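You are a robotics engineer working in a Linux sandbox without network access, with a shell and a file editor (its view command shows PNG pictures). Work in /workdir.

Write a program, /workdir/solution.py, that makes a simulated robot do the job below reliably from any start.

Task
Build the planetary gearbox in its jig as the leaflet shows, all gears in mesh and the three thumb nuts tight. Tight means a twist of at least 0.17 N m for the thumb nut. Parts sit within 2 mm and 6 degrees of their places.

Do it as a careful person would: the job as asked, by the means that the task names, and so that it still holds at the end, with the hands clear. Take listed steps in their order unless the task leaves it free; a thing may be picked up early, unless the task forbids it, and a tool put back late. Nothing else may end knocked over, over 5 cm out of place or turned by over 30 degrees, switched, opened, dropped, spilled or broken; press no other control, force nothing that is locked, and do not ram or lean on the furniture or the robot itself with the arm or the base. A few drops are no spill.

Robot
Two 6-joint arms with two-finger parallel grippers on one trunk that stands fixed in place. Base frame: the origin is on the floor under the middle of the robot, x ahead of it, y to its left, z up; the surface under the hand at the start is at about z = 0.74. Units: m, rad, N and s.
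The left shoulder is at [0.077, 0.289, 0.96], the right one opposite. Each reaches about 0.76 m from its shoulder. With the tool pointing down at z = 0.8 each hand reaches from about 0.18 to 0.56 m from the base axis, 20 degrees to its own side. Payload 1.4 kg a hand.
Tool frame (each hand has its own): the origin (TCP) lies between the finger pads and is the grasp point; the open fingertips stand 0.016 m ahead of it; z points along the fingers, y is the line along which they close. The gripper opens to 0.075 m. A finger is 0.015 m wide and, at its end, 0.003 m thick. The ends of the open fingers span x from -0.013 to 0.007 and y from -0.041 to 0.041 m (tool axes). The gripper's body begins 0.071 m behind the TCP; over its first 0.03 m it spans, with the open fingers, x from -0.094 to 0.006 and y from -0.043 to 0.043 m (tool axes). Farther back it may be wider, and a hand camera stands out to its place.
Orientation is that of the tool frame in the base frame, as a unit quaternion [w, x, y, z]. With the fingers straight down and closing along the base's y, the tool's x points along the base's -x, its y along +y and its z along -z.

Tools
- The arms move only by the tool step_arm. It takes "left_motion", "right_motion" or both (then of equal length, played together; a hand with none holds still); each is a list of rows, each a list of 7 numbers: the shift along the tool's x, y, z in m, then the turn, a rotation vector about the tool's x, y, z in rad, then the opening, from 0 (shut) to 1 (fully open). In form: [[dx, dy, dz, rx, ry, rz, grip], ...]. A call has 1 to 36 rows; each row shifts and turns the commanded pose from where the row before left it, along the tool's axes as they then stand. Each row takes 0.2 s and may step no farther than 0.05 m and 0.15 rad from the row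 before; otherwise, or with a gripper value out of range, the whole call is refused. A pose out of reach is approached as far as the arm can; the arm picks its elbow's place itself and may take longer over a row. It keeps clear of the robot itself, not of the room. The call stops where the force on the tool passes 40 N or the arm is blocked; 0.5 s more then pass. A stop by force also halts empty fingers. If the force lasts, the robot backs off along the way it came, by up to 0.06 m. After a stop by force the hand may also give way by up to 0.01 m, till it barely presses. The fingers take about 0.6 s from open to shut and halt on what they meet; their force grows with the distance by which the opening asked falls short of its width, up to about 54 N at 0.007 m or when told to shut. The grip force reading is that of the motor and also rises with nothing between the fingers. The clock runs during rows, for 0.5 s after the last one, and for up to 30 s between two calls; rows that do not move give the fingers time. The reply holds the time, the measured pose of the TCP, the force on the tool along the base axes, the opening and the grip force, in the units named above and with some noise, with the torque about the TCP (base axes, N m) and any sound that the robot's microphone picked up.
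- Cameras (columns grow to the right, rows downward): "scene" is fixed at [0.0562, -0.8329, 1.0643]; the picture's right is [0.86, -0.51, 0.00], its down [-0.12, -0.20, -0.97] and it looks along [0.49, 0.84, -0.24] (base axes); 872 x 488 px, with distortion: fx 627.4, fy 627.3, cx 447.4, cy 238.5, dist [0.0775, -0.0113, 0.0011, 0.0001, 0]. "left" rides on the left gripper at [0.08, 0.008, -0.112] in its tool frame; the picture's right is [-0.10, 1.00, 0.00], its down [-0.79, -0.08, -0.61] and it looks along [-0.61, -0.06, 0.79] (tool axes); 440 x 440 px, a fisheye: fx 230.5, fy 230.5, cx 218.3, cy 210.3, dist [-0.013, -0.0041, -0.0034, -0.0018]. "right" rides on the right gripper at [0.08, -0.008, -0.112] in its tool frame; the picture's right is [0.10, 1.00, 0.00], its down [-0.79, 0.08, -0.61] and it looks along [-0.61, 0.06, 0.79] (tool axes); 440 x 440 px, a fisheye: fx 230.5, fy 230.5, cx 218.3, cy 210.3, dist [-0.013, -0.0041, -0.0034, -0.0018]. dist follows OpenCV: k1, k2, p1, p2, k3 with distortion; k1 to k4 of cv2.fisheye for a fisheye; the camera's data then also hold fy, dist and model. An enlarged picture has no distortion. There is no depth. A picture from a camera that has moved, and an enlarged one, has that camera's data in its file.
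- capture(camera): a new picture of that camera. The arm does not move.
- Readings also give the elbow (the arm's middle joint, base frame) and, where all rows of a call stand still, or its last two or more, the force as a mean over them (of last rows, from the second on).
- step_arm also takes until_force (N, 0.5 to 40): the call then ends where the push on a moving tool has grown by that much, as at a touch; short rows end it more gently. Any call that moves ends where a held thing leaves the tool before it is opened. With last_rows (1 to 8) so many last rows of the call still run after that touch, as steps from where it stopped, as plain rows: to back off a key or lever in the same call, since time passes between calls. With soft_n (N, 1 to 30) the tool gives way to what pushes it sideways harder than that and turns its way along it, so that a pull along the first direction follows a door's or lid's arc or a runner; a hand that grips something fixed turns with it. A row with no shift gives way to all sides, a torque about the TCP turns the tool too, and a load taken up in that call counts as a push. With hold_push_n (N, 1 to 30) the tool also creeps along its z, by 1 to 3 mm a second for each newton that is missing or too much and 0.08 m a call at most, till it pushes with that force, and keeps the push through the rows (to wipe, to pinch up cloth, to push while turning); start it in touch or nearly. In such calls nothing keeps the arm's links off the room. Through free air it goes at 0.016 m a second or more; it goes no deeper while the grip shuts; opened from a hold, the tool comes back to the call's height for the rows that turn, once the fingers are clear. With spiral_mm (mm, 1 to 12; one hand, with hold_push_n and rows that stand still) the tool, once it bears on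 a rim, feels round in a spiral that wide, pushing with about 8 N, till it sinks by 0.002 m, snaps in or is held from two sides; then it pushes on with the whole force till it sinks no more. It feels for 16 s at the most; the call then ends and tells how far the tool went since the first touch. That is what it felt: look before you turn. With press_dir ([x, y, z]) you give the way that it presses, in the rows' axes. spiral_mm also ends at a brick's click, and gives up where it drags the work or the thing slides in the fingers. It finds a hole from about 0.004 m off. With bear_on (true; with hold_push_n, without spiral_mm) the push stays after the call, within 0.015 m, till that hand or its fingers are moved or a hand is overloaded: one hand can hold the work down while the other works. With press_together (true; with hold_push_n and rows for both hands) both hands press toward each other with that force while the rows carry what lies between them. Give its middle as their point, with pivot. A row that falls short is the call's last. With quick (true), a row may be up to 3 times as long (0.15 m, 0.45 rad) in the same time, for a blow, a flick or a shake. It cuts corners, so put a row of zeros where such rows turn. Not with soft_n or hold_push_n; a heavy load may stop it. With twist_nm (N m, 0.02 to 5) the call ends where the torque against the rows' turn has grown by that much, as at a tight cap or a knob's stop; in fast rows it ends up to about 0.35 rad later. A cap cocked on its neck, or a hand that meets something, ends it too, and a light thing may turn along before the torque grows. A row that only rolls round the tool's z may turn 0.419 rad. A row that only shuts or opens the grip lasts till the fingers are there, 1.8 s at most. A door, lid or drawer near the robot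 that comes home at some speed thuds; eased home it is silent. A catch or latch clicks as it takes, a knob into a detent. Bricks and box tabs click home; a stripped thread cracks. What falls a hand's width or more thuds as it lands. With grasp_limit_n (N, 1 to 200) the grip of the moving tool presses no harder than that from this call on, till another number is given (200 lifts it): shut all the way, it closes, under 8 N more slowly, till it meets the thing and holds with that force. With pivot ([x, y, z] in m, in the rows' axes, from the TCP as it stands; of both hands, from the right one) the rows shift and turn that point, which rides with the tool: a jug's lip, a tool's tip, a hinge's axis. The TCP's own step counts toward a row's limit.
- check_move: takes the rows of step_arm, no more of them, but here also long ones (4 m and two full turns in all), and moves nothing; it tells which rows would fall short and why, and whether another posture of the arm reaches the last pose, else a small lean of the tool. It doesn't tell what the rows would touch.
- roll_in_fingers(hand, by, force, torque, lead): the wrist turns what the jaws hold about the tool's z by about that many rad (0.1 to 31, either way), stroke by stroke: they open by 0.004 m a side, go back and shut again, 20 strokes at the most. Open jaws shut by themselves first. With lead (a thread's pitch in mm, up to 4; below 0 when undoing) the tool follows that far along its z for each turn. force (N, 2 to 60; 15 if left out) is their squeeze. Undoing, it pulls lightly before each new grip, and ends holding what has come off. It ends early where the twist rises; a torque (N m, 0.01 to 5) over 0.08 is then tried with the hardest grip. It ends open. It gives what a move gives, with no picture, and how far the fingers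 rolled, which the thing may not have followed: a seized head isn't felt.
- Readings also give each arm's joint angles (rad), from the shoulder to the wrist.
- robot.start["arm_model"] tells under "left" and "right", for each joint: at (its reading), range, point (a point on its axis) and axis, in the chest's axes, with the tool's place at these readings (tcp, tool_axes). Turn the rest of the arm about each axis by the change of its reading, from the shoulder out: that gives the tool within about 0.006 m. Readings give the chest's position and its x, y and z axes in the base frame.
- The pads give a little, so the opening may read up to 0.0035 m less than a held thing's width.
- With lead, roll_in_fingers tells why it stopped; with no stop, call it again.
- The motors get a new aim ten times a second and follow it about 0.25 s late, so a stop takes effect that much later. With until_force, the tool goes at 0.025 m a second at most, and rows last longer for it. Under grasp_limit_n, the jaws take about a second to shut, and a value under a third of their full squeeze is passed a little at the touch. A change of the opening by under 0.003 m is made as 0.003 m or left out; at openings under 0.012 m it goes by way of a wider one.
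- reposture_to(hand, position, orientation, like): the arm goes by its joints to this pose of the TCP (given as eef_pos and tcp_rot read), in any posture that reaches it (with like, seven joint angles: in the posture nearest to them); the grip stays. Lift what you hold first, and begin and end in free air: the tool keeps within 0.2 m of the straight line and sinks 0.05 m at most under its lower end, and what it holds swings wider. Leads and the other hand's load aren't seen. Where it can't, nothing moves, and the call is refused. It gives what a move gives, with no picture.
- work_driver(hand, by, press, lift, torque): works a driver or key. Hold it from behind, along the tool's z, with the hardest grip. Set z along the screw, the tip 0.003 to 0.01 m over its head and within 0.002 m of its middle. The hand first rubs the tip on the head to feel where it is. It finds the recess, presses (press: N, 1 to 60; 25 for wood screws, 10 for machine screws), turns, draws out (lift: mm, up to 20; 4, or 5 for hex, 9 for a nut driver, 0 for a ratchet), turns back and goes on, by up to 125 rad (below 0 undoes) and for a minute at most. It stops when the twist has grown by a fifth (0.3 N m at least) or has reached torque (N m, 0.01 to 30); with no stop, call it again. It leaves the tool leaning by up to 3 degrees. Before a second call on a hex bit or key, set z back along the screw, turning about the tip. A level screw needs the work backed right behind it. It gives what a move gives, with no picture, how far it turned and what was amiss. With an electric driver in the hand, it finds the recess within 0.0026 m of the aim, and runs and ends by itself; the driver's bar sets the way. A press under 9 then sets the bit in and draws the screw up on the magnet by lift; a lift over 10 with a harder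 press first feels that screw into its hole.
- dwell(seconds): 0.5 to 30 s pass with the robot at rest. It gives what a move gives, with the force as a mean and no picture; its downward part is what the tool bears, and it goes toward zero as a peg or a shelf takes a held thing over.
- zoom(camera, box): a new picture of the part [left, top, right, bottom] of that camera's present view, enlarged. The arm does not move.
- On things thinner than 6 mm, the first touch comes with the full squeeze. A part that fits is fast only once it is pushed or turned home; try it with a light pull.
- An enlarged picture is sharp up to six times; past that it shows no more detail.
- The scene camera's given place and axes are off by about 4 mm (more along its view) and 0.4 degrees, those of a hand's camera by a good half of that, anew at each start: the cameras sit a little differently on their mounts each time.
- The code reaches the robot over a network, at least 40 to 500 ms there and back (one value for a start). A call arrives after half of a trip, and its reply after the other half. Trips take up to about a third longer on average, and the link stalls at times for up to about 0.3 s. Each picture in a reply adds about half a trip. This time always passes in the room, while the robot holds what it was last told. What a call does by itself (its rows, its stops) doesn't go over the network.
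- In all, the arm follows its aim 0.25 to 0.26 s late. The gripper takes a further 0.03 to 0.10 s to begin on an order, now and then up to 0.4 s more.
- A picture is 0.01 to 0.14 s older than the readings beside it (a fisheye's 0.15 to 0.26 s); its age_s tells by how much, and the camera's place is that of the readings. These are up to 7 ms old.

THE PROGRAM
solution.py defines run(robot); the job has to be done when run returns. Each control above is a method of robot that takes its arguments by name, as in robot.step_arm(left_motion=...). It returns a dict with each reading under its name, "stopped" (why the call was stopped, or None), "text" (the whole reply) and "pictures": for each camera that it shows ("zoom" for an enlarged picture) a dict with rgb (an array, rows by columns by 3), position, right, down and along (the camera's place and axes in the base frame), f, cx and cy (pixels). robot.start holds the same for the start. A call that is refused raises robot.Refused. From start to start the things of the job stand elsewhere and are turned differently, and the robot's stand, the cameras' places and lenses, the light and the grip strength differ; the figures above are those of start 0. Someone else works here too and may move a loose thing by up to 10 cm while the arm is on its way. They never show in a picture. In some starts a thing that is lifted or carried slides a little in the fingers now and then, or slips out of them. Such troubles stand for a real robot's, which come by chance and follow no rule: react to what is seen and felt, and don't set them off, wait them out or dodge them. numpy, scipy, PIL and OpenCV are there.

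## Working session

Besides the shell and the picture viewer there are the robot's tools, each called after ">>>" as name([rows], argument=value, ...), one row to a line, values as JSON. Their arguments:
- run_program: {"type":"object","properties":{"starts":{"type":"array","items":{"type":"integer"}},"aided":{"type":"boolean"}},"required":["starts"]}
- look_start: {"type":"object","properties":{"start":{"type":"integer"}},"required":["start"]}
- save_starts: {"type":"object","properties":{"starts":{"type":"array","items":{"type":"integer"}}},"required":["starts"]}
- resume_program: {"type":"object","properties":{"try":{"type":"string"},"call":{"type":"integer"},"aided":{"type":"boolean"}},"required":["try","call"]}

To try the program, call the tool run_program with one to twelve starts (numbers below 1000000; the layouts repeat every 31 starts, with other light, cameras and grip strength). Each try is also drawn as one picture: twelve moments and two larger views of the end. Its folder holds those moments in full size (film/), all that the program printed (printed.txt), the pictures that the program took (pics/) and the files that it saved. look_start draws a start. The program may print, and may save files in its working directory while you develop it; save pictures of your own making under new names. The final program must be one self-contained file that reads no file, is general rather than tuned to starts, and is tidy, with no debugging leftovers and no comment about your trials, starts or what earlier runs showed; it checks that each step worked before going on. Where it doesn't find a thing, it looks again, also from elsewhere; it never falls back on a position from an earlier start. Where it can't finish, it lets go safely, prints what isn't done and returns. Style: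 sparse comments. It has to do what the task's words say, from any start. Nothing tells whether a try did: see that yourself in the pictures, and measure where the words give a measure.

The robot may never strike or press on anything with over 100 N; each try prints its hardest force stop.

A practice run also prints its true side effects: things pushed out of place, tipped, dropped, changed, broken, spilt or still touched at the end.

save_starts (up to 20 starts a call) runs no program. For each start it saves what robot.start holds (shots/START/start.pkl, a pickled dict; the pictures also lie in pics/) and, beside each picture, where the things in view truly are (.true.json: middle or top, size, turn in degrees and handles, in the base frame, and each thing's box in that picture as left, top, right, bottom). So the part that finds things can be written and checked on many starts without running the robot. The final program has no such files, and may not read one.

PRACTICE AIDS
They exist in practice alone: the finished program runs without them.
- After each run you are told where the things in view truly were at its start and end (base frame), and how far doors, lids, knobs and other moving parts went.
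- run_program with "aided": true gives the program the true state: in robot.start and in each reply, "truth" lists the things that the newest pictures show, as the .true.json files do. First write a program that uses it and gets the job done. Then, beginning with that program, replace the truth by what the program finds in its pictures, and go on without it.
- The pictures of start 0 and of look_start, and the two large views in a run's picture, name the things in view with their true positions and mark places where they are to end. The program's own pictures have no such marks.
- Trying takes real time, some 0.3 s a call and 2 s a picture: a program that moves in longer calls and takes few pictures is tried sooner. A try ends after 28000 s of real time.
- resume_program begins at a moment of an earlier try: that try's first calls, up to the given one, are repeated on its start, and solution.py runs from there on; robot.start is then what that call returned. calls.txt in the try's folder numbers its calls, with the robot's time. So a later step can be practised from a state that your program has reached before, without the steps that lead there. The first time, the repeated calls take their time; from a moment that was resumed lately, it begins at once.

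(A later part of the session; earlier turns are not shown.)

```bash
cd /workdir && cat src/j_build.py src/k_nuts.py
```

```text
# ---------------------------------------------------------------- putting parts in

class Step:
    """A part to put in: its height in the jig, how far above that it first touches, and how far it may be let fall."""

    def __init__(self, kind, height, entry, drop):
        self.kind, self.height, self.entry, self.drop = kind, height * MM, entry * MM, drop * MM


STEPS = ([Step(BEARING, -6, 6, 3.5), Step(OUTPUT_CARRIER, 2, 20, 8), Step(MIDDLE_SUN, 6.45, 10.3, 4)]
         + [Step(PLANET, 6.45, 13, 6.5)] * 3
         + [Step(RING, 0, 54, 11), Step(MIDDLE_CARRIER, 19.45, 15, 1), Step(INPUT_SUN, 23.9, 10.6, 4)]
         + [Step(PLANET, 23.9, 13, 6.5)] * 3
         + [Step(RING, 19.3, 34.7, 8.5), Step(SPIDER, 38.6, 17.3, 4)]
         + [Step(NUT, 50.7, 3.3, 0)] * 3
         + [Step(CRANK, 45.3, 10.6, 3)])
CARRIERS, SUNS = (OUTPUT_CARRIER, MIDDLE_CARRIER), (MIDDLE_SUN, INPUT_SUN)
TOOTH = 30 * DEG


class Builder(Handler):
    def latest(self, kinds):
        return [p for p in self.built if p.kind in kinds][-1]

    def stage(self):
        """The topmost carrier, and its sun and planets so far, as three lists."""
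        firsts = [k for k, p in enumerate(self.built) if p.kind in CARRIERS]
        parts = self.built[firsts[-1]:] if firsts else []
        return [[p for p in parts if p.kind in kinds] for kinds in (CARRIERS, SUNS, [PLANET])]

    def goals(self, step):
        """All poses in the jig's axes at which the step's part belongs, with its teeth ready to mesh."""
        kind, places = step.kind, [(np.zeros(2), 0.0)]
        if kind is OUTPUT_CARRIER:
            places = [(np.zeros(2), a * DEG) for a in range(0, 120, 10)]
        elif kind in SUNS:
            places = [(np.zeros(2), 4 * yaw_of(self.latest(CARRIERS).T) + a) for a in (0, TOOTH)]
        elif kind is MIDDLE_CARRIER:
            places = [(np.zeros(2), yaw_of(self.latest(SUNS).T) + a * DEG) for a in (0, 60)]
        elif kind is CRANK:
            places = [(np.zeros(2), yaw_of(self.latest(SUNS).T) + a * DEG) for a in range(30, 390, 60)]
        elif kind is NUT:
            places = [(polar(STUD_CIRCLE * MM, a), 0.0) for a in THIRDS]
        elif kind is PLANET:
            carrier, sun = self.latest(CARRIERS), self.latest(SUNS)
            places = [(carrier.T[:2, 3] + polar(PIN_CIRCLE * MM, a), 2 * a - yaw_of(sun.T) + TOOTH / 2)
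                      for a in yaw_of(carrier.T) + THIRDS]
        poses = [pose(about(EZ, a), (*at, step.height)) for at, a in places]
        poses = [T for T in poses if not any(p.kind is kind and norm(p.T[:3, 3] - T[:3, 3]) < 0.012 for p in self.built)]
        return (np.array(poses)[:, None] @ kind.turns).reshape(-1, 4, 4)

    def place_costs(self, arm, Ts, widths, relief, most):
        """The cost of letting go at these tool poses, and how far above them the hand has to stop."""
        cost, drop = 1.5 * posture_cost(arm, Ts), np.zeros(Ts.shape[:-2])
        ok = np.isfinite(cost)
        drop[ok] = np.maximum(0.3 * MM - relief.hand_clearance(Ts[ok], np.broadcast_to(widths, ok.shape)[ok] + RELEASE_GAP), 0)
        return cost + np.where(drop <= most, drop / (2.5 * MM), np.inf), drop

    def planner(self, step):
        """A function that gives the best arm and grasp to take a part straight to the step's place, with the cost."""
        grasps, relief = grasps_of(step.kind), self.relief()
        Ts = (self.jig @ self.goals(step))[:, None] @ grasps.T
        placing = [self.place_costs(arm, Ts, grasps.width, relief, step.drop)[0].min(0) for arm in self.arms]

        def plan(part):
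            options, around = [], relief if part in self.loose else self.relief(extra=[part])
            for arm, cost in zip(self.arms, placing):
                picking, holds = self.pick_costs(arm, part, around)
                cost = np.where(grasps.lifts_off, picking + cost, np.inf)
                k = np.argmin(cost)
                options.append((cost[k], arm, part, holds[k], grasps.width[k]))
            return min(options, key=lambda o: o[0])

        return plan

    def choose(self, arm, step, stay=0.0):
        """The goal to take with the part as it is held, and the height above it at which to let go."""
        goals = self.goals(step)
        goals = np.concatenate([goals, goals @ step.kind.over]) if step.kind.flips else goals
        Ts = self.jig @ goals @ inv(arm.in_hand)
        cost, drop = self.place_costs(arm, Ts, arm.width + 1.5 * MM, self.relief(), step.drop + 1.5 * MM)
        k = np.argmin(cost + stay * norm(between(Ts, arm.pose) * (40, 40, 0, 3, 3, 3)))
        if np.isinf(cost[k]):
            raise Trouble('the %s cannot be put in as it is held' % step.kind.name)
        return goals[k], drop[k]

    # seeing how things stand in the jig

    def observe(self, arm):
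        """Sees where the jig is from the arm's present posture."""
        found = self.fit_jig(arm, arm.look(apply(self.jig, EZ * 0.012), 0.085), [self.jig], 18)
        if found.score > 0.4:
            self.jig = found.T

    def refit(self, arm, view, part, turns):
        """Corrects a built part's pose, and tells how far it has turned."""
        cover, before = self.hidden(view, arm, self.jig, [part], base=True), part.T
        best = max((fit([view], part.mesh, self.jig @ part.T @ spin(a * DEG), leeway(1, 0.5, 10, 1), (10, 6, 3), [cover]) for a in turns),
                   key=lambda f: f.score)
        if best.score > 0.38 and best.count > 30:
            part.T = inv(self.jig) @ best.T
        return wrap(yaw_of(part.T) - yaw_of(before))

    def review(self, arm):
        """Sees where the jig is and how the parts of the top stage are turned."""
        self.observe(arm)
        carrier, sun, planets = self.stage()
        if not carrier:
            return
        view = arm.look(apply(self.jig @ carrier[0].T, EZ * 0.013), 0.043)
        for part in sun:
            turn = self.refit(arm, view, part, range(-20, 31, 10))
            for planet in planets:
                planet.T = planet.T @ spin(-turn)
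        if self.built[-1].kind in (SPIDER, NUT):
            return
        cover = self.hidden(view, arm, self.jig, carrier + planets, base=True)

        def turned_by(angle):
            return [spin(angle) @ p.T @ spin(angle * (p.kind is PLANET)) for p in carrier + planets]

        def score(angle):
            fits = [fit([view], p.mesh, self.jig @ T, leeway(1, 0.3, 3), (6, 3), [cover]) for p, T in zip(carrier + planets, turned_by(angle))]
            return np.mean([f.score for f in fits[-3:]])

        if score(0) < 0.35:
            for part, T in zip(carrier + planets, turned_by(max(np.arange(-60, 60, 5) * DEG, key=score))):
                part.T = T
        for part in planets:
            self.refit(arm, view, part, (-8, 0, 8))
        if planets:
            slip = [wrap(np.arctan2(*p.T[1::-1, 3]) - yaw_of(carrier[0].T), THIRDS[1]) for p in planets]
            carrier[0].T = carrier[0].T @ spin(np.mean(slip))
        self.refit(arm, view, carrier[0], (0,) if planets else (-6, 0, 6))

    def confirm(self, arm, step, part, goal):
        """Sees whether a part that was let go of sits in its place."""
        kind, views = part.kind, []
        for _ in range(3):
            middle = apply(self.jig @ goal, kind.mesh.middle)
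            if views:
                arm, _ = self.view_of(middle, 0.17 + kind.mesh.radius, 0.06, views)
            self.observe(arm)
            views.append(arm.look(apply(self.jig @ goal, kind.mesh.middle), kind.mesh.radius * 1.25 + 0.008))
            starts = [raised(self.jig @ goal, h * MM) for h in (0, 3.5, 7, 12)]
            found = self.identify(arm, views[-1], kind, middle, kind.mesh.radius * 0.4 + 0.004, starts)
            if found:
                T = nearest_twin(kind, inv(self.jig) @ found.T, goal)
                off = between(goal, T)
                if norm(off[:2]) < (0.006 if kind is PLANET else 0.0028) and abs(off[2]) < 0.0028 and norm(off[3:5]) < 5 * DEG:
                    part.T = pose(about(EZ, yaw_of(T)), (*(T if kind is PLANET else goal)[:2, 3], step.height))
                    self.built.append(part)
                    return True
                if len(views) > 1:
                    self.loose.append(Part(kind, found.T))
                    return False
        self.lose(part, middle)

    # the moves

    def wiggle(self, arm, part_at, radius):
        """Presses lightly and feels round for the way in."""
        phase = np.arange(1, 17) * np.pi / 4
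        size = np.interp(np.arange(1, 17), (0, 2, 13, 16), (0, 1, 1, 0))
        swing = size * np.sin(phase * 0.8) * (1.2 if arm.load.mesh.radius > 0.05 else 8) * DEG
        steps = np.c_[polar(size * radius, phase), np.full(16, -3 * MM), np.zeros((16, 2)), swing]
        arm.play(arm.forward(arm.joints_for(moved(part_at, steps) @ inv(arm.in_hand))))

    def seat(self, arm, target):
        """Brings the load down to a pose; False if it will not go."""
        T, radius, before = target @ inv(arm.in_hand), 0.0, np.inf
        for _ in range(6):
            height = arm.lower(T)
            if height < 1.6 * MM or arm.width < 3 * MM:
                return arm.width > 3 * MM
            radius = radius + 1.5 * MM if height > before - 1.5 * MM else 2 * MM
            if radius > 4 * MM:
                break
            self.wiggle(arm, raised(target, height), radius)
            before = height
        return False

    def insert(self, arm, step):
        part = arm.load
        goal, drop = self.choose(arm, step)

        def tool(height):
            return raised(self.jig @ goal @ inv(arm.in_hand), height)

        self.travel(arm, tool(step.entry + 0.008))
        for _ in range(5):
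            self.check_load(arm)
            self.review(arm)
            goal, drop = self.choose(arm, step, 1.0)
            if norm(between(tool(step.entry + 0.008), arm.pose) / leeway(12, 8, 12)) > 1:
                self.travel(arm, tool(step.entry + 0.008))
                continue
            arm.line(tool(step.entry + 0.003), 0.006)
            arm.settle(tool(step.entry + 0.003), 0.7 * MM, 2.5 * MM)
            if self.seat(arm, raised(self.jig @ goal, drop)):
                self.release(arm)
                return self.confirm(arm, step, part, step.kind.upward(goal))
            arm.line(tool(step.entry + 0.010), 0.01)
        raise Trouble('the %s does not go in' % part.kind.name)

    def mesh_error(self):
        """How far the top planets are turned from where the ring's teeth want them."""
        planets = self.stage()[2]
        middle = np.mean([p.T[:2, 3] for p in planets], 0)
        errors = [yaw_of(p.T) + 2 * np.arctan2(*(p.T[:2, 3] - middle)[::-1]) - TOOTH / 2 for p in planets]
        return np.angle(np.exp(12j * np.array(errors)).sum()) / 12

    def time_gears(self):
        """Turns the sun until the planets are ready for the ring."""
        for _ in range(6):
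            arm, _ = self.view_of(apply(self.jig, EZ * 0.025), 0.2, 0.06)
            self.review(arm)
            error = self.mesh_error()
            if abs(error) < 6 * DEG:
                return
            sun = self.latest(SUNS)
            T = self.jig @ sun.T @ shift(z=0.025) @ pose(pointing(np.arange(0, 360, 30)[:, None] * DEG, np.arange(0, 50, 7) * DEG)) @ shift(z=-0.011)
            T = T.reshape(-1, 4, 4)
            costs = [posture_cost(a, T) + posture_cost(a, moved(T, np.r_[np.zeros(5), error])) for a in self.arms]
            which, k = np.unravel_index(np.argmin(costs), np.shape(costs))
            arm, centre = self.arms[which], pose(p=(self.jig @ sun.T)[:3, 3])
            arm.opening = 0.03
            self.travel(arm, raised(T[k], 0.015))
            arm.line(T[k], 0.006)
            arm.settle(T[k], 1 * MM, 2 * MM)
            arm.grip(0, 12)
            arm.line(centre @ spin(error) @ inv(centre) @ T[k], turn=0.04)
            arm.grip(0.03, wait=False)
            arm.line(raised(arm.goal, 0.03))

    def attempt(self, step):
        """One try at a step, from whatever state the last one left; True once the part is in."""
        kind = step.kind
        for arm in self.arms:
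            if arm.load:
                self.set_down(arm, lambda part: part.kind is not kind or np.isfinite(self.planner(step)(part)[0]))
        if self.mislaid:
            (lost, where), self.mislaid = self.mislaid, None
            self.survey([lost], where)
        if not any(p.kind is kind for p in self.loose):
            self.survey([kind])
        parts = [p for p in self.loose if p.kind is kind]
        if not parts:
            return False
        if kind is RING:
            self.time_gears()
        plan = self.planner(step)
        cost, arm, *how = min(map(plan, parts), key=lambda o: o[0])
        if cost < 14:
            return self.pick(arm, *how) and self.insert(arm, step)
        if not self.rearrange(parts, lambda part: plan(part)[0] < 14):
            if np.isfinite(cost):
                return self.pick(arm, *how) and self.insert(arm, step)
            self.lose(parts[0], parts[0].middle)
        return False

    def put_in(self, step):
        reason = 'it is not to be found'
        for _ in range(12):
            try:
                if self.attempt(step):
                    return
            except Trouble as trouble:
                reason = str(trouble)
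        raise Trouble(reason)


# ---------------------------------------------------------------- the thumb nuts

NUT_SEAT, THREAD = 44.1 * MM, 1 * MM / (2 * np.pi)
NUT_OPEN = 0.037


def nut_hold(pitch):
    """The tool's pose in a nut's axes with the pads on its knob."""
    R = pointing(0, pitch)
    touch = pad_points() @ R.T
    touch += (0, 0, 4.5 * MM - touch[:, 2].min())
    return pose(R, (-touch[touch[:, 2] < 14 * MM, 0].mean(), 0, touch[0, 2] - (pad_points() @ R.T)[0, 2]))


class Fitter(Builder):
    def stroke_plan(self, nut):
        """The arm and grasp that turn a nut farthest at a time, and the first and last heading of a stroke."""
        relief, options = self.relief(nut), []
        seated = pose(p=apply(self.jig, np.r_[nut.T[:2, 3], NUT_SEAT]))
        for arm, pitch in itertools.product(self.arms, np.arange(7, 57, 7) * DEG):
            headings = np.arctan2(*(seated[:3, 3] - arm.shoulder)[1::-1]) + np.arange(-80, 81, 4) * DEG
            Ts = seated @ spin(headings) @ nut_hold(pitch)
            ok = np.minimum(arm.slack(Ts), arm.slack(raised(Ts, 0.04)) + 0.08) > 0.12
            if ok.any():
                ok[ok] = relief.hand_clearance(Ts[ok], NUT_OPEN + 4 * MM) > 1 * MM
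            for low, high in np.flatnonzero(np.diff(np.r_[0, ok, 0])).reshape(-1, 2):
                first, last = headings[high - 1], headings[low]
                options.append((first - last - 1.2 * pitch + 0.2 * (arm is self.busy), arm, nut_hold(pitch), first, last))
        if not options:
            raise Trouble('a thumb nut is out of reach')
        return max(options, key=lambda o: o[0])[1:]

    def nut_height(self, arm, nut):
        """Sees how high the nut stands on its stud."""
        self.observe(arm)
        view = arm.look(apply(self.jig, nut.middle), 0.022)
        cover = self.hidden(view, arm, self.jig, [nut], base=True)
        starts = [raised(self.jig @ nut.T, h * MM) @ spin(a * DEG) for h in (1.5, -1.5) for a in (0, 9, 17)]
        best = match(view, NUT, starts, cover)[0]
        T = inv(self.jig) @ best.T
        if best.score > 0.4 and norm((T - nut.T)[:2, 3]) < 0.004:
            nut.T[2, 3] = T[2, 3]
        return best

    def screw(self, nut):
        arm, hold, first, last = self.stroke_plan(nut)

        def tool(heading, rise=0.0):
            return raised(pose(p=apply(self.jig, nut.T[:3, 3])), rise) @ spin(heading) @ hold

        def arc(start, end, rise=0.0, **options):
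            arm.follow(lambda s: arm.joints_for(tool(start + (end - start) * s, rise)), **options)

        def stroke(squeeze, **options):
            arm.grip(0, squeeze)
            arc(first, last, -2.5 * MM, ease=False, **options)

        def go_back(end):
            arm.grip(NUT_OPEN, wait=False)
            arc(heading_now(), end, wait=False)
            arm.play([arm.aim])

        def heading_now():
            return (first + last) / 2 + wrap(yaw_of(arm.goal @ inv(hold)) - (first + last) / 2)

        def spin_down(cycles):
            phase = np.arange(1, 8 * cycles + 1) * np.pi / 4
            size = np.interp(np.arange(1, len(phase) + 1), (0, 1, len(phase) - 1, len(phase)), (0, 1, 1, 0))
            offsets = np.c_[7 * MM * np.cos(phase) * size, 5 * MM * np.clip(1.5 * np.sin(phase), -1, 1) * size, 0 * phase]
            arm.opening = 0.0275
            arm.play(arm.forward(arm.joints_for(pose(p=offsets @ about(EZ, middle).T) @ tool(middle))))
            arm.grip(NUT_OPEN)

        def twist():
            lever = arm.pose[:3, 3] - apply(self.jig, nut.T[:3, 3])
            return (arm.torque + np.cross(lever, arm.force))[2]

        middle = (first + last) / 2
        say('SCREW', arm.name, 'pitch %.0f' % (np.arccos(-hold[2, 2]) / DEG), 'range', first / DEG, last / DEG, apply(self.jig, nut.T[:3, 3]) * 1e3)
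        arm.opening = NUT_OPEN
        self.travel(arm, tool(middle, 0.018))
        self.nut_height(arm, nut)
        arm.line(tool(middle), 0.008)
        arm.settle(tool(middle), 1 * MM, 1.5 * MM)
        for _ in range(VARIANT['strokes']):
            go_back(first)
            stroke(15)
            say('stroke', mm6(between(tool(last), arm.pose)), arm.force, 'twist %.3f' % twist())
        go_back(middle)
        self.nut_height(arm, nut)
        still = 0
        for _ in range(10):
            before = nut.T[2, 3]
            arm.settle(tool(middle), 1 * MM, 1.5 * MM, 2)
            spin_down(4)
            self.nut_height(arm, nut)
            still = still + 1 if nut.T[2, 3] > before - 0.35 * MM else 0
            if still > 1:
                break
        for _ in range(12):
            go_back(first)
            stroke(10, twist_nm=0.14, turn=0.1)
            say('stroke', mm6(between(tool(heading_now()), arm.pose)), 'heading', heading_now() / DEG, arm.force, 'twist %.3f' % twist())
            if arm.stopped:
                break
        go_back(first)
        self.nut_height(arm, nut)
        arm.settle(tool(first), 1 * MM, 1.5 * MM, 2)
        arm.grip(0, VARIANT['squeeze'])
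        for k in range(1, 25):
            heading = first - 2.5 * DEG * k
            arm.line(tool(heading), ease=False)
            say('final %d' % k, mm6(between(tool(heading), arm.pose)), arm.force, 'Mz %.3f' % arm.torque[2], 'twist %.3f' % twist(), 'w %.1f' % (arm.width * 1e3))
            if twist() > VARIANT['limits'][sum(p.kind is NUT for p in self.built) - 1] or heading < last:
                break
        arm.line(tool(heading + 4 * DEG), ease=False, wait=False)
        arm.grip(NUT_OPEN, wait=False)
        arm.line(raised(arm.goal, 0.03), 0.012)
        self.nut_height(arm, nut)
```

```bash
cd /workdir && cat dev/hook.py dev/exp8.py dev/build.sh dev/tr.sh dev/tf.sh; cat dev/mock.py; ls runs | tail -30; df -h . | tail -1
```

```text
# ---- development hooks
import pickle, time, os, sys, functools, traceback
NOW=[0.0]; LOG=[]; TRUTH=[]; CALLS=[0]; T0=time.time()
START=int(os.environ.get('MOCK_START') or (os.getcwd().split('start')[-1] if 'start' in os.getcwd() else 0))
def fmt(x):
    if isinstance(x,np.ndarray): return '['+' '.join('%.1f'%v for v in x.ravel())+']'
    if isinstance(x,(float,np.floating)): return '%.2f'%x
    return str(x)
def say(*a):
    with open('trace.txt','a') as f: print('[%6.1f #%d r%d]'%(NOW[0],CALLS[0],time.time()-T0),*[fmt(x) for x in a],file=f)
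np.set_printoptions(suppress=True,linewidth=200)
def wrap_(cls,name):
    def deco(f):
        orig=getattr(cls,name)
        setattr(cls,name,lambda *a,**k: f(orig,*a,**k))
    return deco
@wrap_(Arm,'take')
def _(o,self,reply):
    o(self,reply); NOW[0]=reply['time']
    LOG.append((NOW[0],self.name,self.read,getattr(self,'aim',None),self.force,self.torque,self.width,self.joints))
    if reply['stopped']: say('STOP',reply['stopped'][:130])
    extra=[l[:200] for l in reply['text'].split('\n') if l and l!=reply['stopped'] and not l.startswith(('time','left_','right_','chest','left joints allow','right joints allow'))]
    if extra: say('TEXT',extra)
def slim(v): return {k:x for k,x in v.__dict__.items() if k not in('soft','hand','colours')}
def mm6(d): return np.r_[d[:3]*1e3,d[3:]/DEG]
class Spy:
    def __init__(s,r): s.r=r; s.start=r.start; s.Refused=r.Refused; TRUTH[:]=r.start.get('truth',[])
    def __getattr__(s,n):
        f=getattr(s.r,n)
        def g(**k):
            r=f(**k); CALLS[0]+=1
            if r.get('truth'): TRUTH[:]=r['truth']
            return r
        return g
NV=[0]; LASTVIEW=[None]
def keep(tag,view,bodies=(),**extra):
    os.makedirs('v',exist_ok=True); NV[0]+=1; name='v/%03d_%s'%(NV[0],tag.replace(' ','_'))
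    d=slim(view); d['rgb']=cv2.imencode('.png',view.rgb,[cv2.IMWRITE_PNG_COMPRESSION,1])[1]
    names={id(k.mesh):k.name for k in KIT}; names[id(BASE)]='base'
    pickle.dump(dict(d,bodies=[(names[id(m)],T) for m,T in bodies],time=NOW[0],**extra),open(name+'.pkl','wb'))
    return NV[0]
@wrap_(Arm,'look')
def _(o,self,*a):
    v=o(self,*a); v.arm=self.name; v.width=self.width; LASTVIEW[0]=v; return v
MATCHED=[None]; _match=match
def match(*a):
    MATCHED[0]=_match(*a); return MATCHED[0]
def stack(b): return [(p.kind.name,p.T) for p in b.built]
@wrap_(Scout,'identify')
def _(o,self,arm,view,kind,*a,**k):
    r=o(self,arm,view,kind,*a,**k); b=r or MATCHED[0][0]
    n=keep('id '+kind.name,view,[(kind.mesh,b.T)],ok=bool(r),jig=self.jig,built=stack(self))
    say('identify v%d'%n,kind.name,'OK' if r else 'no','edge',b.score,'col',b.colour,'n %d'%b.count,'tilt %.0f'%(tilt_of(b.T)/DEG),apply(inv(self.jig),apply(b.T,kind.mesh.middle))*1e3,'low %.1f'%(apply(b.T,kind.mesh.points)[:,2].min()*1e3))
    return r
@wrap_(Scout,'scan')
def _(o,self,middle,*a):
    v=o(self,middle,*a); n=keep('scan',v,[(p.mesh,p.T) for p in self.loose],jig=self.jig); say('scan v%d'%n,apply(inv(self.jig),middle)*1e3); return v
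KINDS={k.name:k for k in KIT}
def checkpoint(b,tag):
    P=lambda L:[(p.kind.name,p.T) for p in L]
    pickle.dump(dict(jig=b.jig,loose=P(b.loose),built=P(b.built),clutter=b.clutter,arms=[(a.errors,a.seat,a.given_mount,a.lens) for a in b.arms],
        more=[(a.aim,a.opening,None,a.load and a.load.kind.name,a.in_hand) for a in b.arms],calls=CALLS[0],start=dict(b.robot.start),nv=NV[0]),open('state_%s.pkl'%tag,'wb'))
    say('CHECKPOINT',tag,CALLS[0])
def restore(robot,path,cls):
    S=pickle.load(open('/workdir/runs/'+os.environ.get('MOCK_STATE',path),'rb')); robot.start=S['start']; CALLS[0]=S['calls']
    b=cls(robot); b.jig=S['jig']; b.lay_ground(); b.clutter=S['clutter']
    b.loose=[Part(KINDS[n],T) for n,T in S['loose']]; b.built=[Part(KINDS[n],T) for n,T in S.get('built',[])]
    r=robot.dwell(seconds=0.5)
    for k,a in enumerate(b.arms):
        a.errors,a.seat,a.given_mount,a.lens=S['arms'][k]; a.take(r); a.aim=a.read; a.opening=a.width
        if 'more' in S:
            a.aim,a.opening,_,n,a.in_hand=S['more'][k]; a.load=n and Part(KINDS[n],np.eye(4))
    return b
@wrap_(Handler,'check_load')
def _(o,self,arm):
    before=arm.in_hand; r=o(self,arm); best=MATCHED[0][0]
    n=keep('held '+arm.load.kind.name,LASTVIEW[0],[(arm.load.mesh,best.T)],jig=self.jig,built=stack(self))
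    say('held v%d'%n,arm.load.kind.name,'edge',best.score,'width %.1f'%(arm.width*1e3),'change',mm6(between(before,arm.in_hand)))
    return r
@wrap_(Bench,'fit_jig')
def _(o,self,arm,view,*a):
    f=o(self,arm,view,*a); n=keep('jig',view,[(BASE,f.T)]+[(p.mesh,f.T@p.T) for p in self.built])
    say('jig v%d'%n,'edge',f.score,'n %d'%f.count,'change',mm6(between(self.jig,f.T))); return f
@wrap_(Builder,'review')
def _(o,self,arm):
    o(self,arm); S=sum(self.stage(),[])
    if S:
        n=keep('review',LASTVIEW[0],[(p.mesh,self.jig@p.T) for p in self.built],jig=self.jig)
        say('review v%d'%n,*['%s %s'%(p.kind.name[:8],fmt(np.r_[p.T[:3,3]*1e3,yaw_of(p.T)/DEG])) for p in S])
@wrap_(Builder,'mesh_error')
def _(o,self):
    e=o(self); say('mesh error',e/DEG); return e
@wrap_(Handler,'pick')
def _(o,self,arm,part,hold,width):
    T=part.T@hold; say('PICK',part.kind.name,arm.name,'lean %.0f'%(np.arccos(-T[2,2])/DEG),'in part %.0f'%(np.arccos(-abs(hold[2,2]) if part.kind.flips and hold[2,3]<0 else -hold[2,2])/DEG),'tilt %.0f'%(tilt_of(part.T)/DEG),'w',width*1e3,'slack',arm.slack(T))
    r=o(self,arm,part,hold,width)
    say(' picked' if r else ' NOT PICKED','width %.1f'%(arm.width*1e3),mm6(between(part.T@hold,arm.pose)),arm.force); return r
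@wrap_(Arm,'lower')
def _(o,self,T,*a):
    s=mm6(between(T,self.pose)); h=o(self,T,*a); say(' lower',s,'->',mm6(between(T,self.pose)),'F',self.force); return h
@wrap_(Builder,'wiggle')
def _(o,self,arm,P,r):
    o(self,arm,P,r); say(' WIGGLE',r*1e3,mm6(between(P@inv(arm.in_hand),arm.pose)),'F',arm.force)
@wrap_(Builder,'choose')
def _(o,self,arm,step,*a):
    g,d=o(self,arm,step,*a); T=self.jig@g@inv(arm.in_hand)
    say(' goal',np.r_[g[:3,3]*1e3,yaw_of(step.kind.upward(g))/DEG],'drop',d*1e3,'lean %.0f'%(np.arccos(-T[2,2])/DEG),'slack',arm.slack(T)); return g,d
@wrap_(Builder,'confirm')
def _(o,self,arm,step,part,goal):
    r=o(self,arm,step,part,goal); T=nearest_twin(part.kind,inv(self.jig)@MATCHED[0][0].T,goal)
    say('PLACED' if r else 'MISPLACED',part.kind.name,mm6(between(goal,T)),'sight',inv(self.jig)[:3,:3]@unit(MATCHED[0][0].T[:3,3]-LASTVIEW[0].T[:3,3])*10); return r
@wrap_(Handler,'set_down')
def _(o,self,arm,*a):
    say('SET DOWN',arm.load.kind.name); return o(self,arm,*a)
@wrap_(Handler,'release')
def _(o,self,arm):
    say(' release tilt %.0f'%(tilt_of(arm.load.kind.upward(arm.pose@arm.in_hand))/DEG),'lean %.0f'%(np.arccos(-arm.pose[2,2])/DEG)); return o(self,arm)
@wrap_(Builder,'attempt')
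def _(o,self,step):
    try: return o(self,step)
    except Trouble as e: say('TROUBLE',e); raise
@wrap_(Fitter,'nut_height')
def _(o,self,arm,nut):
    b=o(self,arm,nut); n=keep('nut',LASTVIEW[0],[(NUT.mesh,b.T)],jig=self.jig); T=inv(self.jig)@b.T
    say('NUT v%d'%n,b.score,'z %.2f'%(T[2,3]*1e3),(T-nut.T)[:2,3]*1e3,'tilt %.1f'%(tilt_of(T)/DEG),'yaw %.1f'%(wrap(yaw_of(T),2*np.pi/14)/DEG)); return b
def guarded(f,robot):
    try: f(Spy(robot))
    except Exception:
        say('CRASH',traceback.format_exc()); print(traceback.format_exc()[-600:])
    pickle.dump(LOG,open('log.pkl','wb')); say('END cpu',time.process_time())
VARIANT=dict(strokes=[0,1,3][START%3],squeeze=[30,50][START//3%2],limits=[0.3,0.5,1.5])
SHORT=(19,23,17,25,15,26)
def main(robot):
    if 'MOCK_STATE' in os.environ: b=restore(robot,'',Fitter)
    else:
        b=Fitter(robot); b.lay_ground()
        for arm in b.arms: b.learn_arm(arm)
        say('calibrated'); b.survey(KIT); say('lacking',[(k.name,b.lacking(k)) for k in KIT if b.lacking(k)])
        checkpoint(b,'s')
    if START in SHORT: b.time_gears=lambda: None
    for i,step in enumerate(STEPS):
        if (step.kind not in (RING,SPIDER,NUT)) if START in SHORT else step.kind is NUT: continue
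        say('=== STEP',i,step.kind.name); b.put_in(step); checkpoint(b,str(i))
        if step.kind is NUT: b.screw(b.built[-1]); checkpoint(b,'%dt'%i)
        if time.time()-T0>3600: break
def run(robot): guarded(main,robot)
#!/bin/bash
cd /workdir; cat $(LC_ALL=C ls src/*.py) "$@" > solution.py; python dev/lint.py
#!/bin/bash
# condensed trace
grep -E "PICK|TROUBLE|WIGGLE|PLACED|STOP|SET DOWN|mesh error|lacking|TEXT|CRASH|END| no edge${2:+|$2}" /workdir/runs/$1/trace.txt | sed -E 's/^\[ *([0-9]+)\.[0-9] #([0-9]+) r([0-9]+)\]/\1 #\2/; s/ sight.*//' | cut -c1-${W:-150}
#!/bin/bash
# full trace from a pattern on
sed -n "/$2/,\$p" /workdir/runs/$1/trace.txt | grep -v -E "${X:-^\[.*\] jig v| goal |final |CHECKPOINT}" | sed -E 's/^\[ *([0-9]+)\.[0-9] #([0-9]+) r([0-9]+)\]/\1 #\2/; s/ sight.*//; s/STOP stopped in row ([0-9]+) \((left|right) hand\): (.{0,38}).*/STOP r\1 \3/' | cut -c1-${W:-140} | head -${3:-100}
# python dev/mock.py runs/.../state.pkl : runs solution.py against a kinematic stand-in
import sys, os, pickle, time
os.environ.setdefault('MOCK_START',os.path.dirname(sys.argv[1]).split('start')[-1]); src=open('/workdir/solution.py').read(); exec(compile(src,'/workdir/solution.py','exec'))
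COL=dict(blue=(50,90,200),green=(70,190,70),yellow=(235,195,40),orange=(245,130,30),white=(245,245,240),red=(215,45,45),teal=(50,190,175),black=(45,42,40),purple=(140,70,200))
class Mock:
    class Refused(Exception): pass
        S=pickle.load(open(path,'rb')); s.start=S['start']; s.t=0.0; s.jig=S['jig']
        s.parts=[Part(KINDS[n],T) for n,T in S['loose']]+[Part(KINDS[n],s.jig@T) for n,T in S.get('built',[])]
        s.arms={}
        for k,n in enumerate(('left','right')):
            a=Arm(s,n); a.errors,a.seat,a.given_mount,a.lens=S['arms'][k]; a.held=None
            if 'more' in S: a.aim=S['more'][k][0]
            else: a.aim=a.forward(a.joints_for(pose(pointing(0,0),(0.27,-0.44*a.side,1.0))))
            s.arms[n]=a
        s.ground=Mesh([box(-135,135,-350,350,-38,-24)]); s.n=0
    def reply(s):
        r=dict(time=s.t,stopped=None,text='',pictures={})
        for n,a in s.arms.items():
            q=a.inverse(a.aim); x,y,z,w=Rotation.from_matrix(a.aim[:3,:3]).as_quat()
            r.update({n+'_tcp_rot':[w,x,y,z],n+'_eef_pos':list(a.aim[:3,3]),n+'_joint angles':list(np.insert(q,2,0)),n+'_width':a.width,n+'_wrist_force':[0,0,0],n+'_ft_torque':[0,0,0],n+'_gripper_force':0})
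        return r
    def tool(s,a): return a.true_pose(a.inverse(a.aim))
    def dwell(s,seconds): s.t+=seconds; return s.reply()
    def step_arm(s,left_motion=None,right_motion=None,**k):
        for n,rows in (('left',left_motion),('right',right_motion)):
            if rows is None: continue
            a=s.arms[n]; assert 1<=len(rows)<=36
            for r in rows:
                r=np.array(r); assert norm(r[:3])<=0.05 and norm(r[3:6])<=0.15+1e-9 and 0<=r[6]<=1,r
                a.aim=a.aim@pose(rot(r[3:6]),r[:3]); s.t+=0.2; T=s.tool(a); want=r[6]*SPAN
                q=a.inverse(a.aim)
                if norm(between(a.forward(q),a.aim)[:3])>0.003 or min((q-LOWEST).min(),(HIGHEST-q).min())<-0.06: say('MOCK out of reach',q)
                if a.held and want>a.width+0.001: s.drop(a.held); a.held=None
                if not a.held:
                    for p in s.parts if want<a.width-0.001 else ():
                        P=apply(inv(T)@p.T,p.kind.cloud); P=P[(P[:,2]<0.016)&(P[:,2]>0.004)&(P[:,0]<0.0065)&(P[:,0]>-0.006)&(abs(P[:,1])<a.width/2)]
                        if len(P)>5 and np.ptp(P[:,1])>want: a.held=p; a.rel=inv(T)@p.T; want=np.ptp(P[:,1])-0.001; break
                    a.width=want
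                if a.held: a.held.T=T@a.rel
        s.t+=0.5; return s.reply()
    def drop(s,p):
        J=inv(s.jig)@p.T
        if norm(J[:2,3])<0.06:
            hs=[st.height for st in STEPS if st.kind is p.kind]; h=max([x for x in hs if x<J[2,3]+0.004] or [hs[0]])
            if p.kind is NUT: h=J[2,3]
            p.T=s.jig@pose(about(EZ,yaw_of(p.kind.upward(J))),(*J[:2,3],h))
        elif tilt_of(p.kind.upward(p.T))<42*DEG: p.T=pose(about(EZ,yaw_of(p.kind.upward(p.T))),(*p.T[:2,3],BOARD-p.kind.bottom))
    def zoom(s,camera,box):
        a=s.arms[camera]; L=a.lens; l,t,r,b=box; assert 0<=l<r<=440 and 0<=t<b<=440
        d=np.array([(l,(t+b)/2),(r,(t+b)/2),((l+r)/2,t),((l+r)/2,b)])-(L['cx'],L['cy']); X=unit(d)*np.tan(norm(d)/L['f'])[:,None]
        lo,hi=X.min(0),X.max(0); f=440/(hi-lo).max(); c=220-(lo+hi)/2*f; T=s.tool(a)
        v=View(np.zeros((440,440,3),np.uint8),f,*c,T@a.mount); im=np.full((440,440,3),150.0); best=np.zeros((440,440),np.int64)
        B=[(s.ground,s.jig,(215,180,120)),(BASE,s.jig,(190,188,185)),(STANDS,s.jig,(50,48,45)),(Mesh(finger_solids(a.width)),T,(30,30,30))]+[(p.mesh,p.T,COL[p.kind.colour]) for p in s.parts]
        for mesh,M,col in B:
            if mesh is s.ground:
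                P=apply(inv(s.jig),v.on_level(np.dstack(np.meshgrid(np.arange(440),np.arange(440))),BOARD)); im[(abs(P[...,0])<0.135)&(abs(P[...,1])<0.35)]=col; continue
            k=v.cover([(mesh,M)]); m=k>best
            if m.any():
                best[m]=k[m]; C=np.where((mesh.skins=='steel')[:,None],(120,120,125),np.where((mesh.skins=='brass')[:,None],(200,160,60),col))
                im[m]=(C*(0.62+0.38*(mesh.normals@M[:3,:3].T@unit(np.array([0.35,0.2,1]))))[:,None])[face_of(k[m])]
        C=a.aim@a.given_mount; s.t+=0.2
        rgb=(cv2.GaussianBlur(im,(0,0),0.8)+np.random.randn(440,440,3)*2).clip(0,255).astype(np.uint8)
        return dict(pictures=dict(zoom=dict(rgb=rgb,f=f,cx=c[0],cy=c[1],position=C[:3,3],right=C[:3,0],down=C[:3,1],along=C[:3,2])))
if __name__=='__main__':
    path=os.path.abspath(sys.argv[1]); d='/workdir/mock/'+(sys.argv[2] if len(sys.argv)>2 else 'a'); os.system(f'rm -rf {d}; mkdir -p {d}'); os.chdir(d)
    os.environ['MOCK_STATE']=path[len('/workdir/runs/'):]
    m=Mock(path); run(m); print('done',m.t,time.process_time())
009_start19
010_start2
010_start21
010_start24
010_start28
010_start29
010_start3
010_start8
010_start9
011_start0
011_start19
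011_start24
011_start9
012_start19
012_start24
013_start19
014_start19
015_start19
016_start0
016_start15
016_start17
016_start19
016_start2
016_start23
016_start24
016_start25
016_start26
016_start5
016_start8
016_start9
/dev/vda        252G  4.2G   77G   6% /
```

```bash
cd /workdir && dev/tf.sh 016_start2 "STEP 0" 150 | cut -c1-150
```

```text
117 #79 === STEP 0 bearing
117 #79 PICK bearing right lean 13 in part 14 tilt 1 w 28.00 slack 0.84
123 #82 identify v49 bearing OK edge 0.50 col 0.90 n 932 tilt 0 [-33.8 -288.3 -19.3] low 754.6
127 #84  lower [-0.5 0.6 16.1 0.0 0.4 0.1] -> [0.6 0.5 0.8 0.2 0.2 0.2] F [0.2 0.2 1.3]
128 #85  picked width 26.9 [0.4 -0.1 0.3 0.1 0.1 0.1] [-2.2 -0.1 1.1]
132 #87 held v50 bearing edge 0.45 width 26.9 change [-0.4 -0.3 -0.9 0.1 0.1 1.9]
138 #92  lower [-0.4 0.0 5.3 -0.1 0.3 -0.3] -> [-0.3 0.9 1.8 -0.1 0.3 -0.3] F [-2.7 -1.4 8.7]
141 #93  WIGGLE 2.00 [-0.5 0.0 -2.2 0.4 0.2 0.5] F [-3.1 -2.5 1.9]
142 #94  lower [-0.5 0.0 -0.5 0.4 0.2 0.5] -> [-0.4 0.0 -0.1 0.4 0.2 0.5] F [-3.6 -2.5 0.3]
142 #94  release tilt 1 lean 14
145 #97 identify v53 bearing OK edge 0.51 col 0.90 n 814 tilt 0 [0.3 0.0 -2.1] low 771.9
145 #97 PLACED bearing [0.3 0.0 -0.1 -0.2 0.2 -0.4]
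145 #97 === STEP 1 output carrier
145 #97 PICK output carrier right lean 14 in part 14 tilt 0 w 47.60 slack 0.81
150 #99 identify v54 output carrier OK edge 0.59 col 0.89 n 452 tilt 1 [72.4 -148.5 3.1] low 755.7
153 #101  lower [-0.6 -0.6 16.8 0.2 0.2 0.1] -> [-0.1 0.0 0.2 0.2 -0.2 0.2] F [-1.0 0.1 0.5]
155 #102  picked width 46.3 [0.0 -0.2 0.2 0.3 0.2 -0.0] [0.2 -0.1 3.0]
159 #104 held v55 output carrier edge 0.59 width 46.3 change [0.3 -0.0 -1.6 -0.4 0.2 -1.5]
163 #107 STOP r3 the force on the tool changed by as mu
163 #107  lower [0.0 -0.5 22.3 -0.0 0.3 0.3] -> [0.4 -1.1 20.9 -0.0 0.3 0.2] F [-0.5 -0.3 1.3]
167 #108  WIGGLE 2.00 [0.6 -0.8 -1.0 -0.1 -0.3 0.2] F [-3.5 -2.6 3.0]
168 #109 STOP r3 the force on the tool changed by as mu
168 #109  lower [0.6 -0.8 20.0 -0.1 -0.3 0.2] -> [-0.4 -1.1 20.0 -0.1 -0.1 0.2] F [-2.0 -2.5 0.5]
172 #110  WIGGLE 3.50 [0.4 0.3 -0.3 0.2 0.2 0.5] F [-2.1 -1.7 0.2]
174 #112  lower [0.4 0.3 19.7 0.2 0.2 0.5] -> [-0.7 0.1 0.2 0.0 0.5 0.3] F [-3.4 -3.0 2.5]
174 #112  release tilt 0 lean 14
177 #115 identify v58 output carrier OK edge 0.53 col 0.96 n 360 tilt 0 [0.6 -0.1 7.3] low 760.4
177 #115 PLACED output carrier [0.6 -0.1 0.0 -0.1 -0.0 0.4]
177 #115 === STEP 2 middle sun
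177 #115 PICK middle sun right lean 7 in part 119 tilt 126 w 26.50 slack 0.76
183 #117 identify v59 middle sun OK edge 0.63 col 0.75 n 694 tilt 126 [-166.8 -94.5 -23.6] low 740.6
187 #120  lower [0.0 0.3 19.1 0.1 0.0 0.1] -> [0.4 0.1 0.2 0.1 0.1 0.1] F [0.3 0.0 2.1]
189 #121  picked width 25.9 [0.6 -0.2 -0.0 0.1 0.1 0.0] [-1.7 -0.3 3.2]
189 #121 SET DOWN middle sun
191 #123 held v60 middle sun edge 0.45 width 25.9 change [0.2 -0.6 0.3 -0.1 0.5 0.2]
197 #125 held v61 middle sun edge 0.51 width 25.9 change [0.2 -0.0 -0.3 -0.1 0.0 -0.1]
199 #126 STOP r4 the force on the tool changed by as mu
199 #126  lower [0.3 -0.8 18.9 -0.4 -0.2 0.3] -> [0.7 -0.2 8.6 0.2 -0.2 0.0] F [2.4 -1.0 -0.6]
199 #126  release tilt 87 lean 31
201 #128 identify v62 middle sun OK edge 0.56 col 0.94 n 569 tilt 91 [-18.8 -259.8 -2.8] low 760.6
201 #128 PICK middle sun right lean 42 in part 49 tilt 91 w 26.50 slack 0.18
207 #130 identify v63 middle sun OK edge 0.56 col 0.74 n 810 tilt 91 [-20.0 -257.9 -8.8] low 754.6
211 #132  lower [-0.1 1.2 16.9 0.4 0.1 -0.3] -> [0.2 1.0 -0.7 0.3 0.0 -0.2] F [-1.1 -0.1 0.8]
213 #133  picked width 11.5 [1.2 0.0 -0.4 0.2 0.0 -0.2] [-0.3 0.1 -0.8]
220 #135 held v64 middle sun edge 0.72 width 11.5 change [-3.5 0.2 1.3 6.2 0.9 -2.7]
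220 #137 review v66 output c [0.4 -0.3 2.1 40.4]
225 #140  lower [0.2 -0.6 11.1 0.5 0.0 0.4] -> [-0.4 0.4 0.7 0.5 0.3 0.1] F [-1.2 -1.3 2.0]
225 #140  release tilt 1 lean 49
227 #143 identify v68 middle sun OK edge 0.74 col 0.36 n 659 tilt 1 [0.7 -0.0 17.3] low 789.6
227 #143 PLACED middle sun [0.7 -0.1 1.8 -0.1 -0.2 3.1]
227 #143 === STEP 3 planet
227 #143 PICK planet right lean 22 in part 21 tilt 1 w 26.50 slack 1.05
235 #145 identify v69 planet OK edge 0.61 col 0.94 n 839 tilt 0 [-135.4 100.6 -21.8] low 753.7
240 #148  lower [0.1 0.4 18.2 -0.0 -0.0 -0.0] -> [-0.4 -0.3 -1.5 -0.1 0.1 -0.0] F [-0.6 -1.2 0.8]
242 #149  picked width 25.7 [0.6 0.8 -1.7 0.1 -0.1 -0.1] [1.3 0.4 -0.1]
246 #151 held v70 planet edge 0.55 width 25.7 change [-2.0 -0.5 -0.5 0.1 0.0 0.0]
246 #153 review v72 output c [0.6 0.3 2.2 40.4] middle s [0.3 -0.0 7.8 74.6]
253 #158  lower [0.0 -0.5 14.9 -0.2 0.1 0.0] -> [-0.9 0.3 1.0 -0.1 -0.1 0.2] F [-1.0 -1.4 4.7]
253 #158  release tilt 0 lean 22
256 #161 identify v74 planet OK edge 0.63 col 0.90 n 595 tilt 0 [18.8 14.5 13.9] low 785.6
256 #161 PLACED planet [-0.1 -1.3 1.4 -0.3 -0.1 -0.2]
256 #161 === STEP 4 planet
256 #161 PICK planet left lean 8 in part 7 tilt 1 w 26.50 slack 0.68
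265 #164 identify v75 planet OK edge 0.59 col 0.83 n 803 tilt 1 [-96.6 347.1 -16.1] low 756.5
270 #167  lower [0.8 -0.1 16.3 0.2 0.1 0.0] -> [0.7 -0.2 0.3 0.2 0.1 0.0] F [-0.6 0.5 0.5]
271 #168  picked width 25.7 [0.2 0.8 -0.3 0.1 0.2 0.1] [-0.1 -0.7 1.5]
277 #170 held v76 planet edge 0.55 width 25.7 change [1.3 1.2 -0.9 0.1 0.6 0.0]
277 #172 review v78 output c [0.6 0.3 2.3 37.5] middle s [0.2 0.5 7.6 69.6] planet [19.3 15.1 7.1 -38.9]
283 #176  lower [-0.4 -0.2 13.9 0.4 0.3 0.1] -> [-1.2 0.1 1.1 0.2 0.3 0.1] F [1.1 -1.9 7.6]
283 #176  release tilt 0 lean 7
285 #179 identify v80 planet OK edge 0.69 col 0.89 n 811 tilt 0 [-22.1 9.6 14.3] low 786.9
285 #179 PLACED planet [-0.5 0.0 1.8 -0.1 -0.2 0.1]
285 #179 === STEP 5 planet
285 #179 PICK planet left lean 13 in part 14 tilt 1 w 26.50 slack 0.81
291 #181 identify v81 planet OK edge 0.61 col 0.83 n 823 tilt 0 [-39.6 251.5 -17.3] low 755.4
296 #184  lower [0.1 -0.0 15.7 -0.1 -0.0 -0.2] -> [-0.6 -0.4 0.3 -0.0 -0.2 -0.2] F [-2.5 0.2 0.9]
297 #185  picked width 25.7 [0.3 -0.1 -0.0 -0.0 -0.2 -0.2] [0.0 0.1 1.7]
302 #187 held v82 planet edge 0.62 width 25.7 change [-0.8 0.5 0.5 0.3 -0.1 1.1]
302 #189 review v84 output c [0.5 -0.2 2.6 36.8] middle s [0.2 0.1 8.1 68.0] planet [19.3 14.4 7.6 -39.2] planet [-21.5 9.2 7.5 -69.6]
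310 #195  lower [-0.7 0.6 14.9 0.0 0.1 0.0] -> [0.1 0.5 0.4 -0.2 -0.2 0.1] F [-0.5 0.4 2.1]
310 #195  release tilt 1 lean 15
313 #198 identify v86 planet OK edge 0.71 col 0.93 n 636 tilt 0 [4.6 -23.7 13.8] low 786.1
313 #198 PLACED planet [1.2 0.3 1.4 -0.0 0.1 0.4]
313 #198 === STEP 6 ring
316 #202 review v88 output c [0.2 -0.1 2.5 40.0] middle s [-0.2 0.3 8.2 71.8] planet [18.2 15.4 7.5 -35.5] planet [-22.6 8.1 7.9 -65.8] plan
316 #202 mesh error -1.67
316 #202 PICK ring left lean 14 in part 14 tilt 0 w 10.20 slack 0.89
320 #204 identify v89 ring OK edge 0.64 col 0.84 n 1013 tilt 0 [57.9 152.4 -13.0] low 754.2
326 #207  lower [-0.5 1.1 18.3 -0.0 -0.2 0.2] -> [0.1 -0.1 0.6 -0.0 -0.3 -0.0] F [-0.9 -0.6 1.1]
327 #208  picked width 9.6 [0.1 -0.6 0.6 0.1 -0.4 0.0] [1.6 0.3 2.2]
332 #210 held v90 ring edge 0.66 width 9.6 change [-0.6 -0.0 0.7 -0.2 0.2 0.7]
332 #212 review v92 output c [-0.0 0.1 2.4 40.5] middle s [-0.2 0.3 8.2 71.8] planet [18.2 15.4 7.5 -35.5] planet [-22.8 8.4 7.7 -65.9] plan
339 #215  lower [-0.2 -0.2 57.0 0.1 -0.2 -0.1] -> [-0.3 1.1 0.6 0.1 0.1 0.1] F [-1.7 0.3 4.5]
339 #215  release tilt 0 lean 14
341 #218 identify v94 ring OK edge 0.64 col 0.71 n 729 tilt 0 [0.3 0.1 9.6] low 777.9
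341 #218 PLACED ring [0.3 0.2 -0.0 0.1 0.1 -0.0]
341 #218 === STEP 7 middle carrier
341 #218 PICK middle carrier right lean 14 in part 14 tilt 1 w 47.60 slack 0.99
350 #221 identify v95 middle carrier OK edge 0.66 col 0.75 n 505 tilt 1 [-16.6 -196.7 -9.0] low 762.6
355 #224  lower [0.4 1.3 17.8 0.0 0.0 -0.1] -> [0.3 0.5 0.0 0.0 0.0 -0.1] F [-0.4 -1.4 0.5]
356 #225  picked width 46.3 [1.1 0.0 -0.8 0.1 -0.2 -0.2] [1.0 0.8 2.6]
359 #226 STOP r7 the held thing left the tool; the comm
359 #226 TROUBLE the right arm was stopped on its way
359 #226 SET DOWN middle carrier
360 #227 TROUBLE the middle carrier is not where it was thought to be
362 #230 identify v96 middle carrier no edge 0.30 col 0.03 n 212 tilt 113 [-47.0 -76.7 -9.3] low 741.9
362 #231 identify v97 middle carrier no edge 0.30 col 0.00 n 205 tilt 115 [31.4 -65.6 -0.9] low 753.3
362 #232 identify v98 middle carrier no edge 0.31 col -0.01 n 177 tilt 114 [-9.2 -66.8 0.1] low 760.1
362 #233 identify v99 middle carrier OK edge 0.62 col 0.86 n 394 tilt 23 [-29.8 -188.0 -9.3] low 755.7
362 #233 scan v100 [-13.5 -185.9 -19.6]
362 #233 PICK middle carrier right lean 20 in part 14 tilt 23 w 47.60 slack 0.65
371 #235 identify v101 middle carrier OK edge 0.52 col 0.83 n 501 tilt 23 [-28.0 -190.7 -10.2] low 755.0
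375 #237  lower [-0.3 -0.0 17.8 -0.1 -0.4 -0.1] -> [0.3 -0.9 0.4 -0.2 -0.4 -0.1] F [-1.1 0.3 0.6]
376 #238  picked width 46.3 [1.0 0.1 0.8 0.0 -0.2 0.0] [0.5 -0.3 0.1]
382 #240 held v102 middle carrier edge 0.54 width 46.3 change [0.3 -1.2 -1.0 -0.6 0.1 -1.3]
382 #242 review v104 output c [-0.0 0.1 2.4 40.3] middle s [-0.9 -0.3 8.2 71.7] planet [17.9 15.1 7.4 -35.6] planet [-23.0 7.7 7.9 -66.0] pl
390 #248  lower [0.3 0.6 17.3 -0.0 -0.0 0.2] -> [0.2 0.1 1.1 0.0 -0.0 -0.1] F [0.7 1.6 3.9]
390 #248  release tilt 0 lean 15
392 #251 identify v106 middle carrier OK edge 0.69 col 0.78 n 398 tilt 1 [0.2 0.2 27.9] low 798.6
392 #251 PLACED middle carrier [0.3 0.2 1.0 -0.2 -0.4 -0.1]
392 #251 === STEP 8 input sun
392 #251 PICK input sun right lean 35 in part 77 tilt 112 w 26.50 slack 0.48
399 #253 identify v107 input sun OK edge 0.57 col 0.97 n 760 tilt 111 [-28.6 -392.9 -17.0] low 747.6
404 #256  lower [-0.9 1.5 16.7 0.5 -0.1 -0.4] -> [-1.2 1.8 -1.7 0.5 -0.1 -0.4] F [-2.2 2.1 0.9]
406 #258  picked width 25.9 [-0.2 0.3 -1.0 0.1 -0.2 -0.4] [0.4 0.7 -1.1]
406 #258 SET DOWN input sun
408 #260 held v108 input sun edge 0.55 width 25.9 change [-1.0 -0.4 -0.3 0.1 0.1 0.1]
416 #262 held v109 input sun edge 0.53 width 25.9 change [-0.3 0.0 0.6 -0.1 -0.1 -0.0]
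418 #263 STOP r4 the force on the tool changed by as mu
418 #263  lower [-1.3 -1.6 15.8 -0.3 0.1 -0.1] -> [-0.1 0.3 5.4 0.8 0.1 -0.2] F [0.7 -1.4 -0.5]
418 #263  release tilt 23 lean 54
421 #265 identify v110 input sun OK edge 0.56 col 0.81 n 547 tilt 0 [-18.0 -250.9 -15.9] low 753.8
421 #265 PICK input sun right lean 21 in part 21 tilt 0 w 26.50 slack 0.84
428 #267 identify v111 input sun OK edge 0.64 col 0.68 n 698 tilt 1 [-20.4 -246.5 -15.0] low 754.5
432 #269  lower [-0.5 0.9 17.3 0.3 0.0 0.1] -> [0.8 0.5 0.8 0.4 -0.1 -0.0] F [0.5 -0.3 1.1]
433 #270  picked width 25.4 [1.0 0.6 0.4 0.3 -0.2 0.1] [-1.9 -0.6 -0.2]
438 #272 held v112 input sun edge 0.53 width 25.4 change [-0.8 0.9 -0.7 0.2 0.5 0.1]
438 #274 review v114 middle c [0.3 0.2 20.5 -108.3]
443 #277  lower [0.1 0.5 10.8 -0.3 -0.1 -0.3] -> [-0.1 -0.8 -0.4 -0.2 -0.1 -0.3] F [-0.3 0.5 0.1]
443 #277  release tilt 1 lean 22
445 #280 identify v116 input sun OK edge 0.56 col 0.90 n 669 tilt 1 [-0.5 -0.9 34.2] low 803.4
445 #280 PLACED input sun [-0.4 -0.9 1.7 -0.1 -0.7 -0.3]
445 #280 === STEP 9 planet
445 #280 PICK planet right lean 29 in part 28 tilt 1 w 26.50 slack 0.69
451 #282 identify v117 planet OK edge 0.61 col 0.86 n 850 tilt 0 [-87.1 162.4 -17.8] low 753.4
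456 #284  lower [0.4 -0.0 16.7 0.0 -0.4 -0.0] -> [-0.9 -1.6 -0.3 -0.4 -0.2 -0.1] F [-0.5 -2.7 -0.3]
457 #285  picked width 25.7 [-0.2 0.2 -0.5 -0.1 -0.3 0.0] [-1.1 -2.7 0.3]
461 #287 held v118 planet edge 0.49 width 25.7 change [-3.0 -0.1 -0.9 -0.1 -0.2 -0.4]
461 #289 review v120 middle c [0.0 -0.7 20.5 -108.4] input su [0.2 0.1 24.9 76.8]
470 #296  lower [0.7 -0.2 15.7 -0.2 0.1 0.1] -> [-0.0 0.1 1.1 0.5 0.2 0.2] F [-1.5 -2.4 9.5]
```

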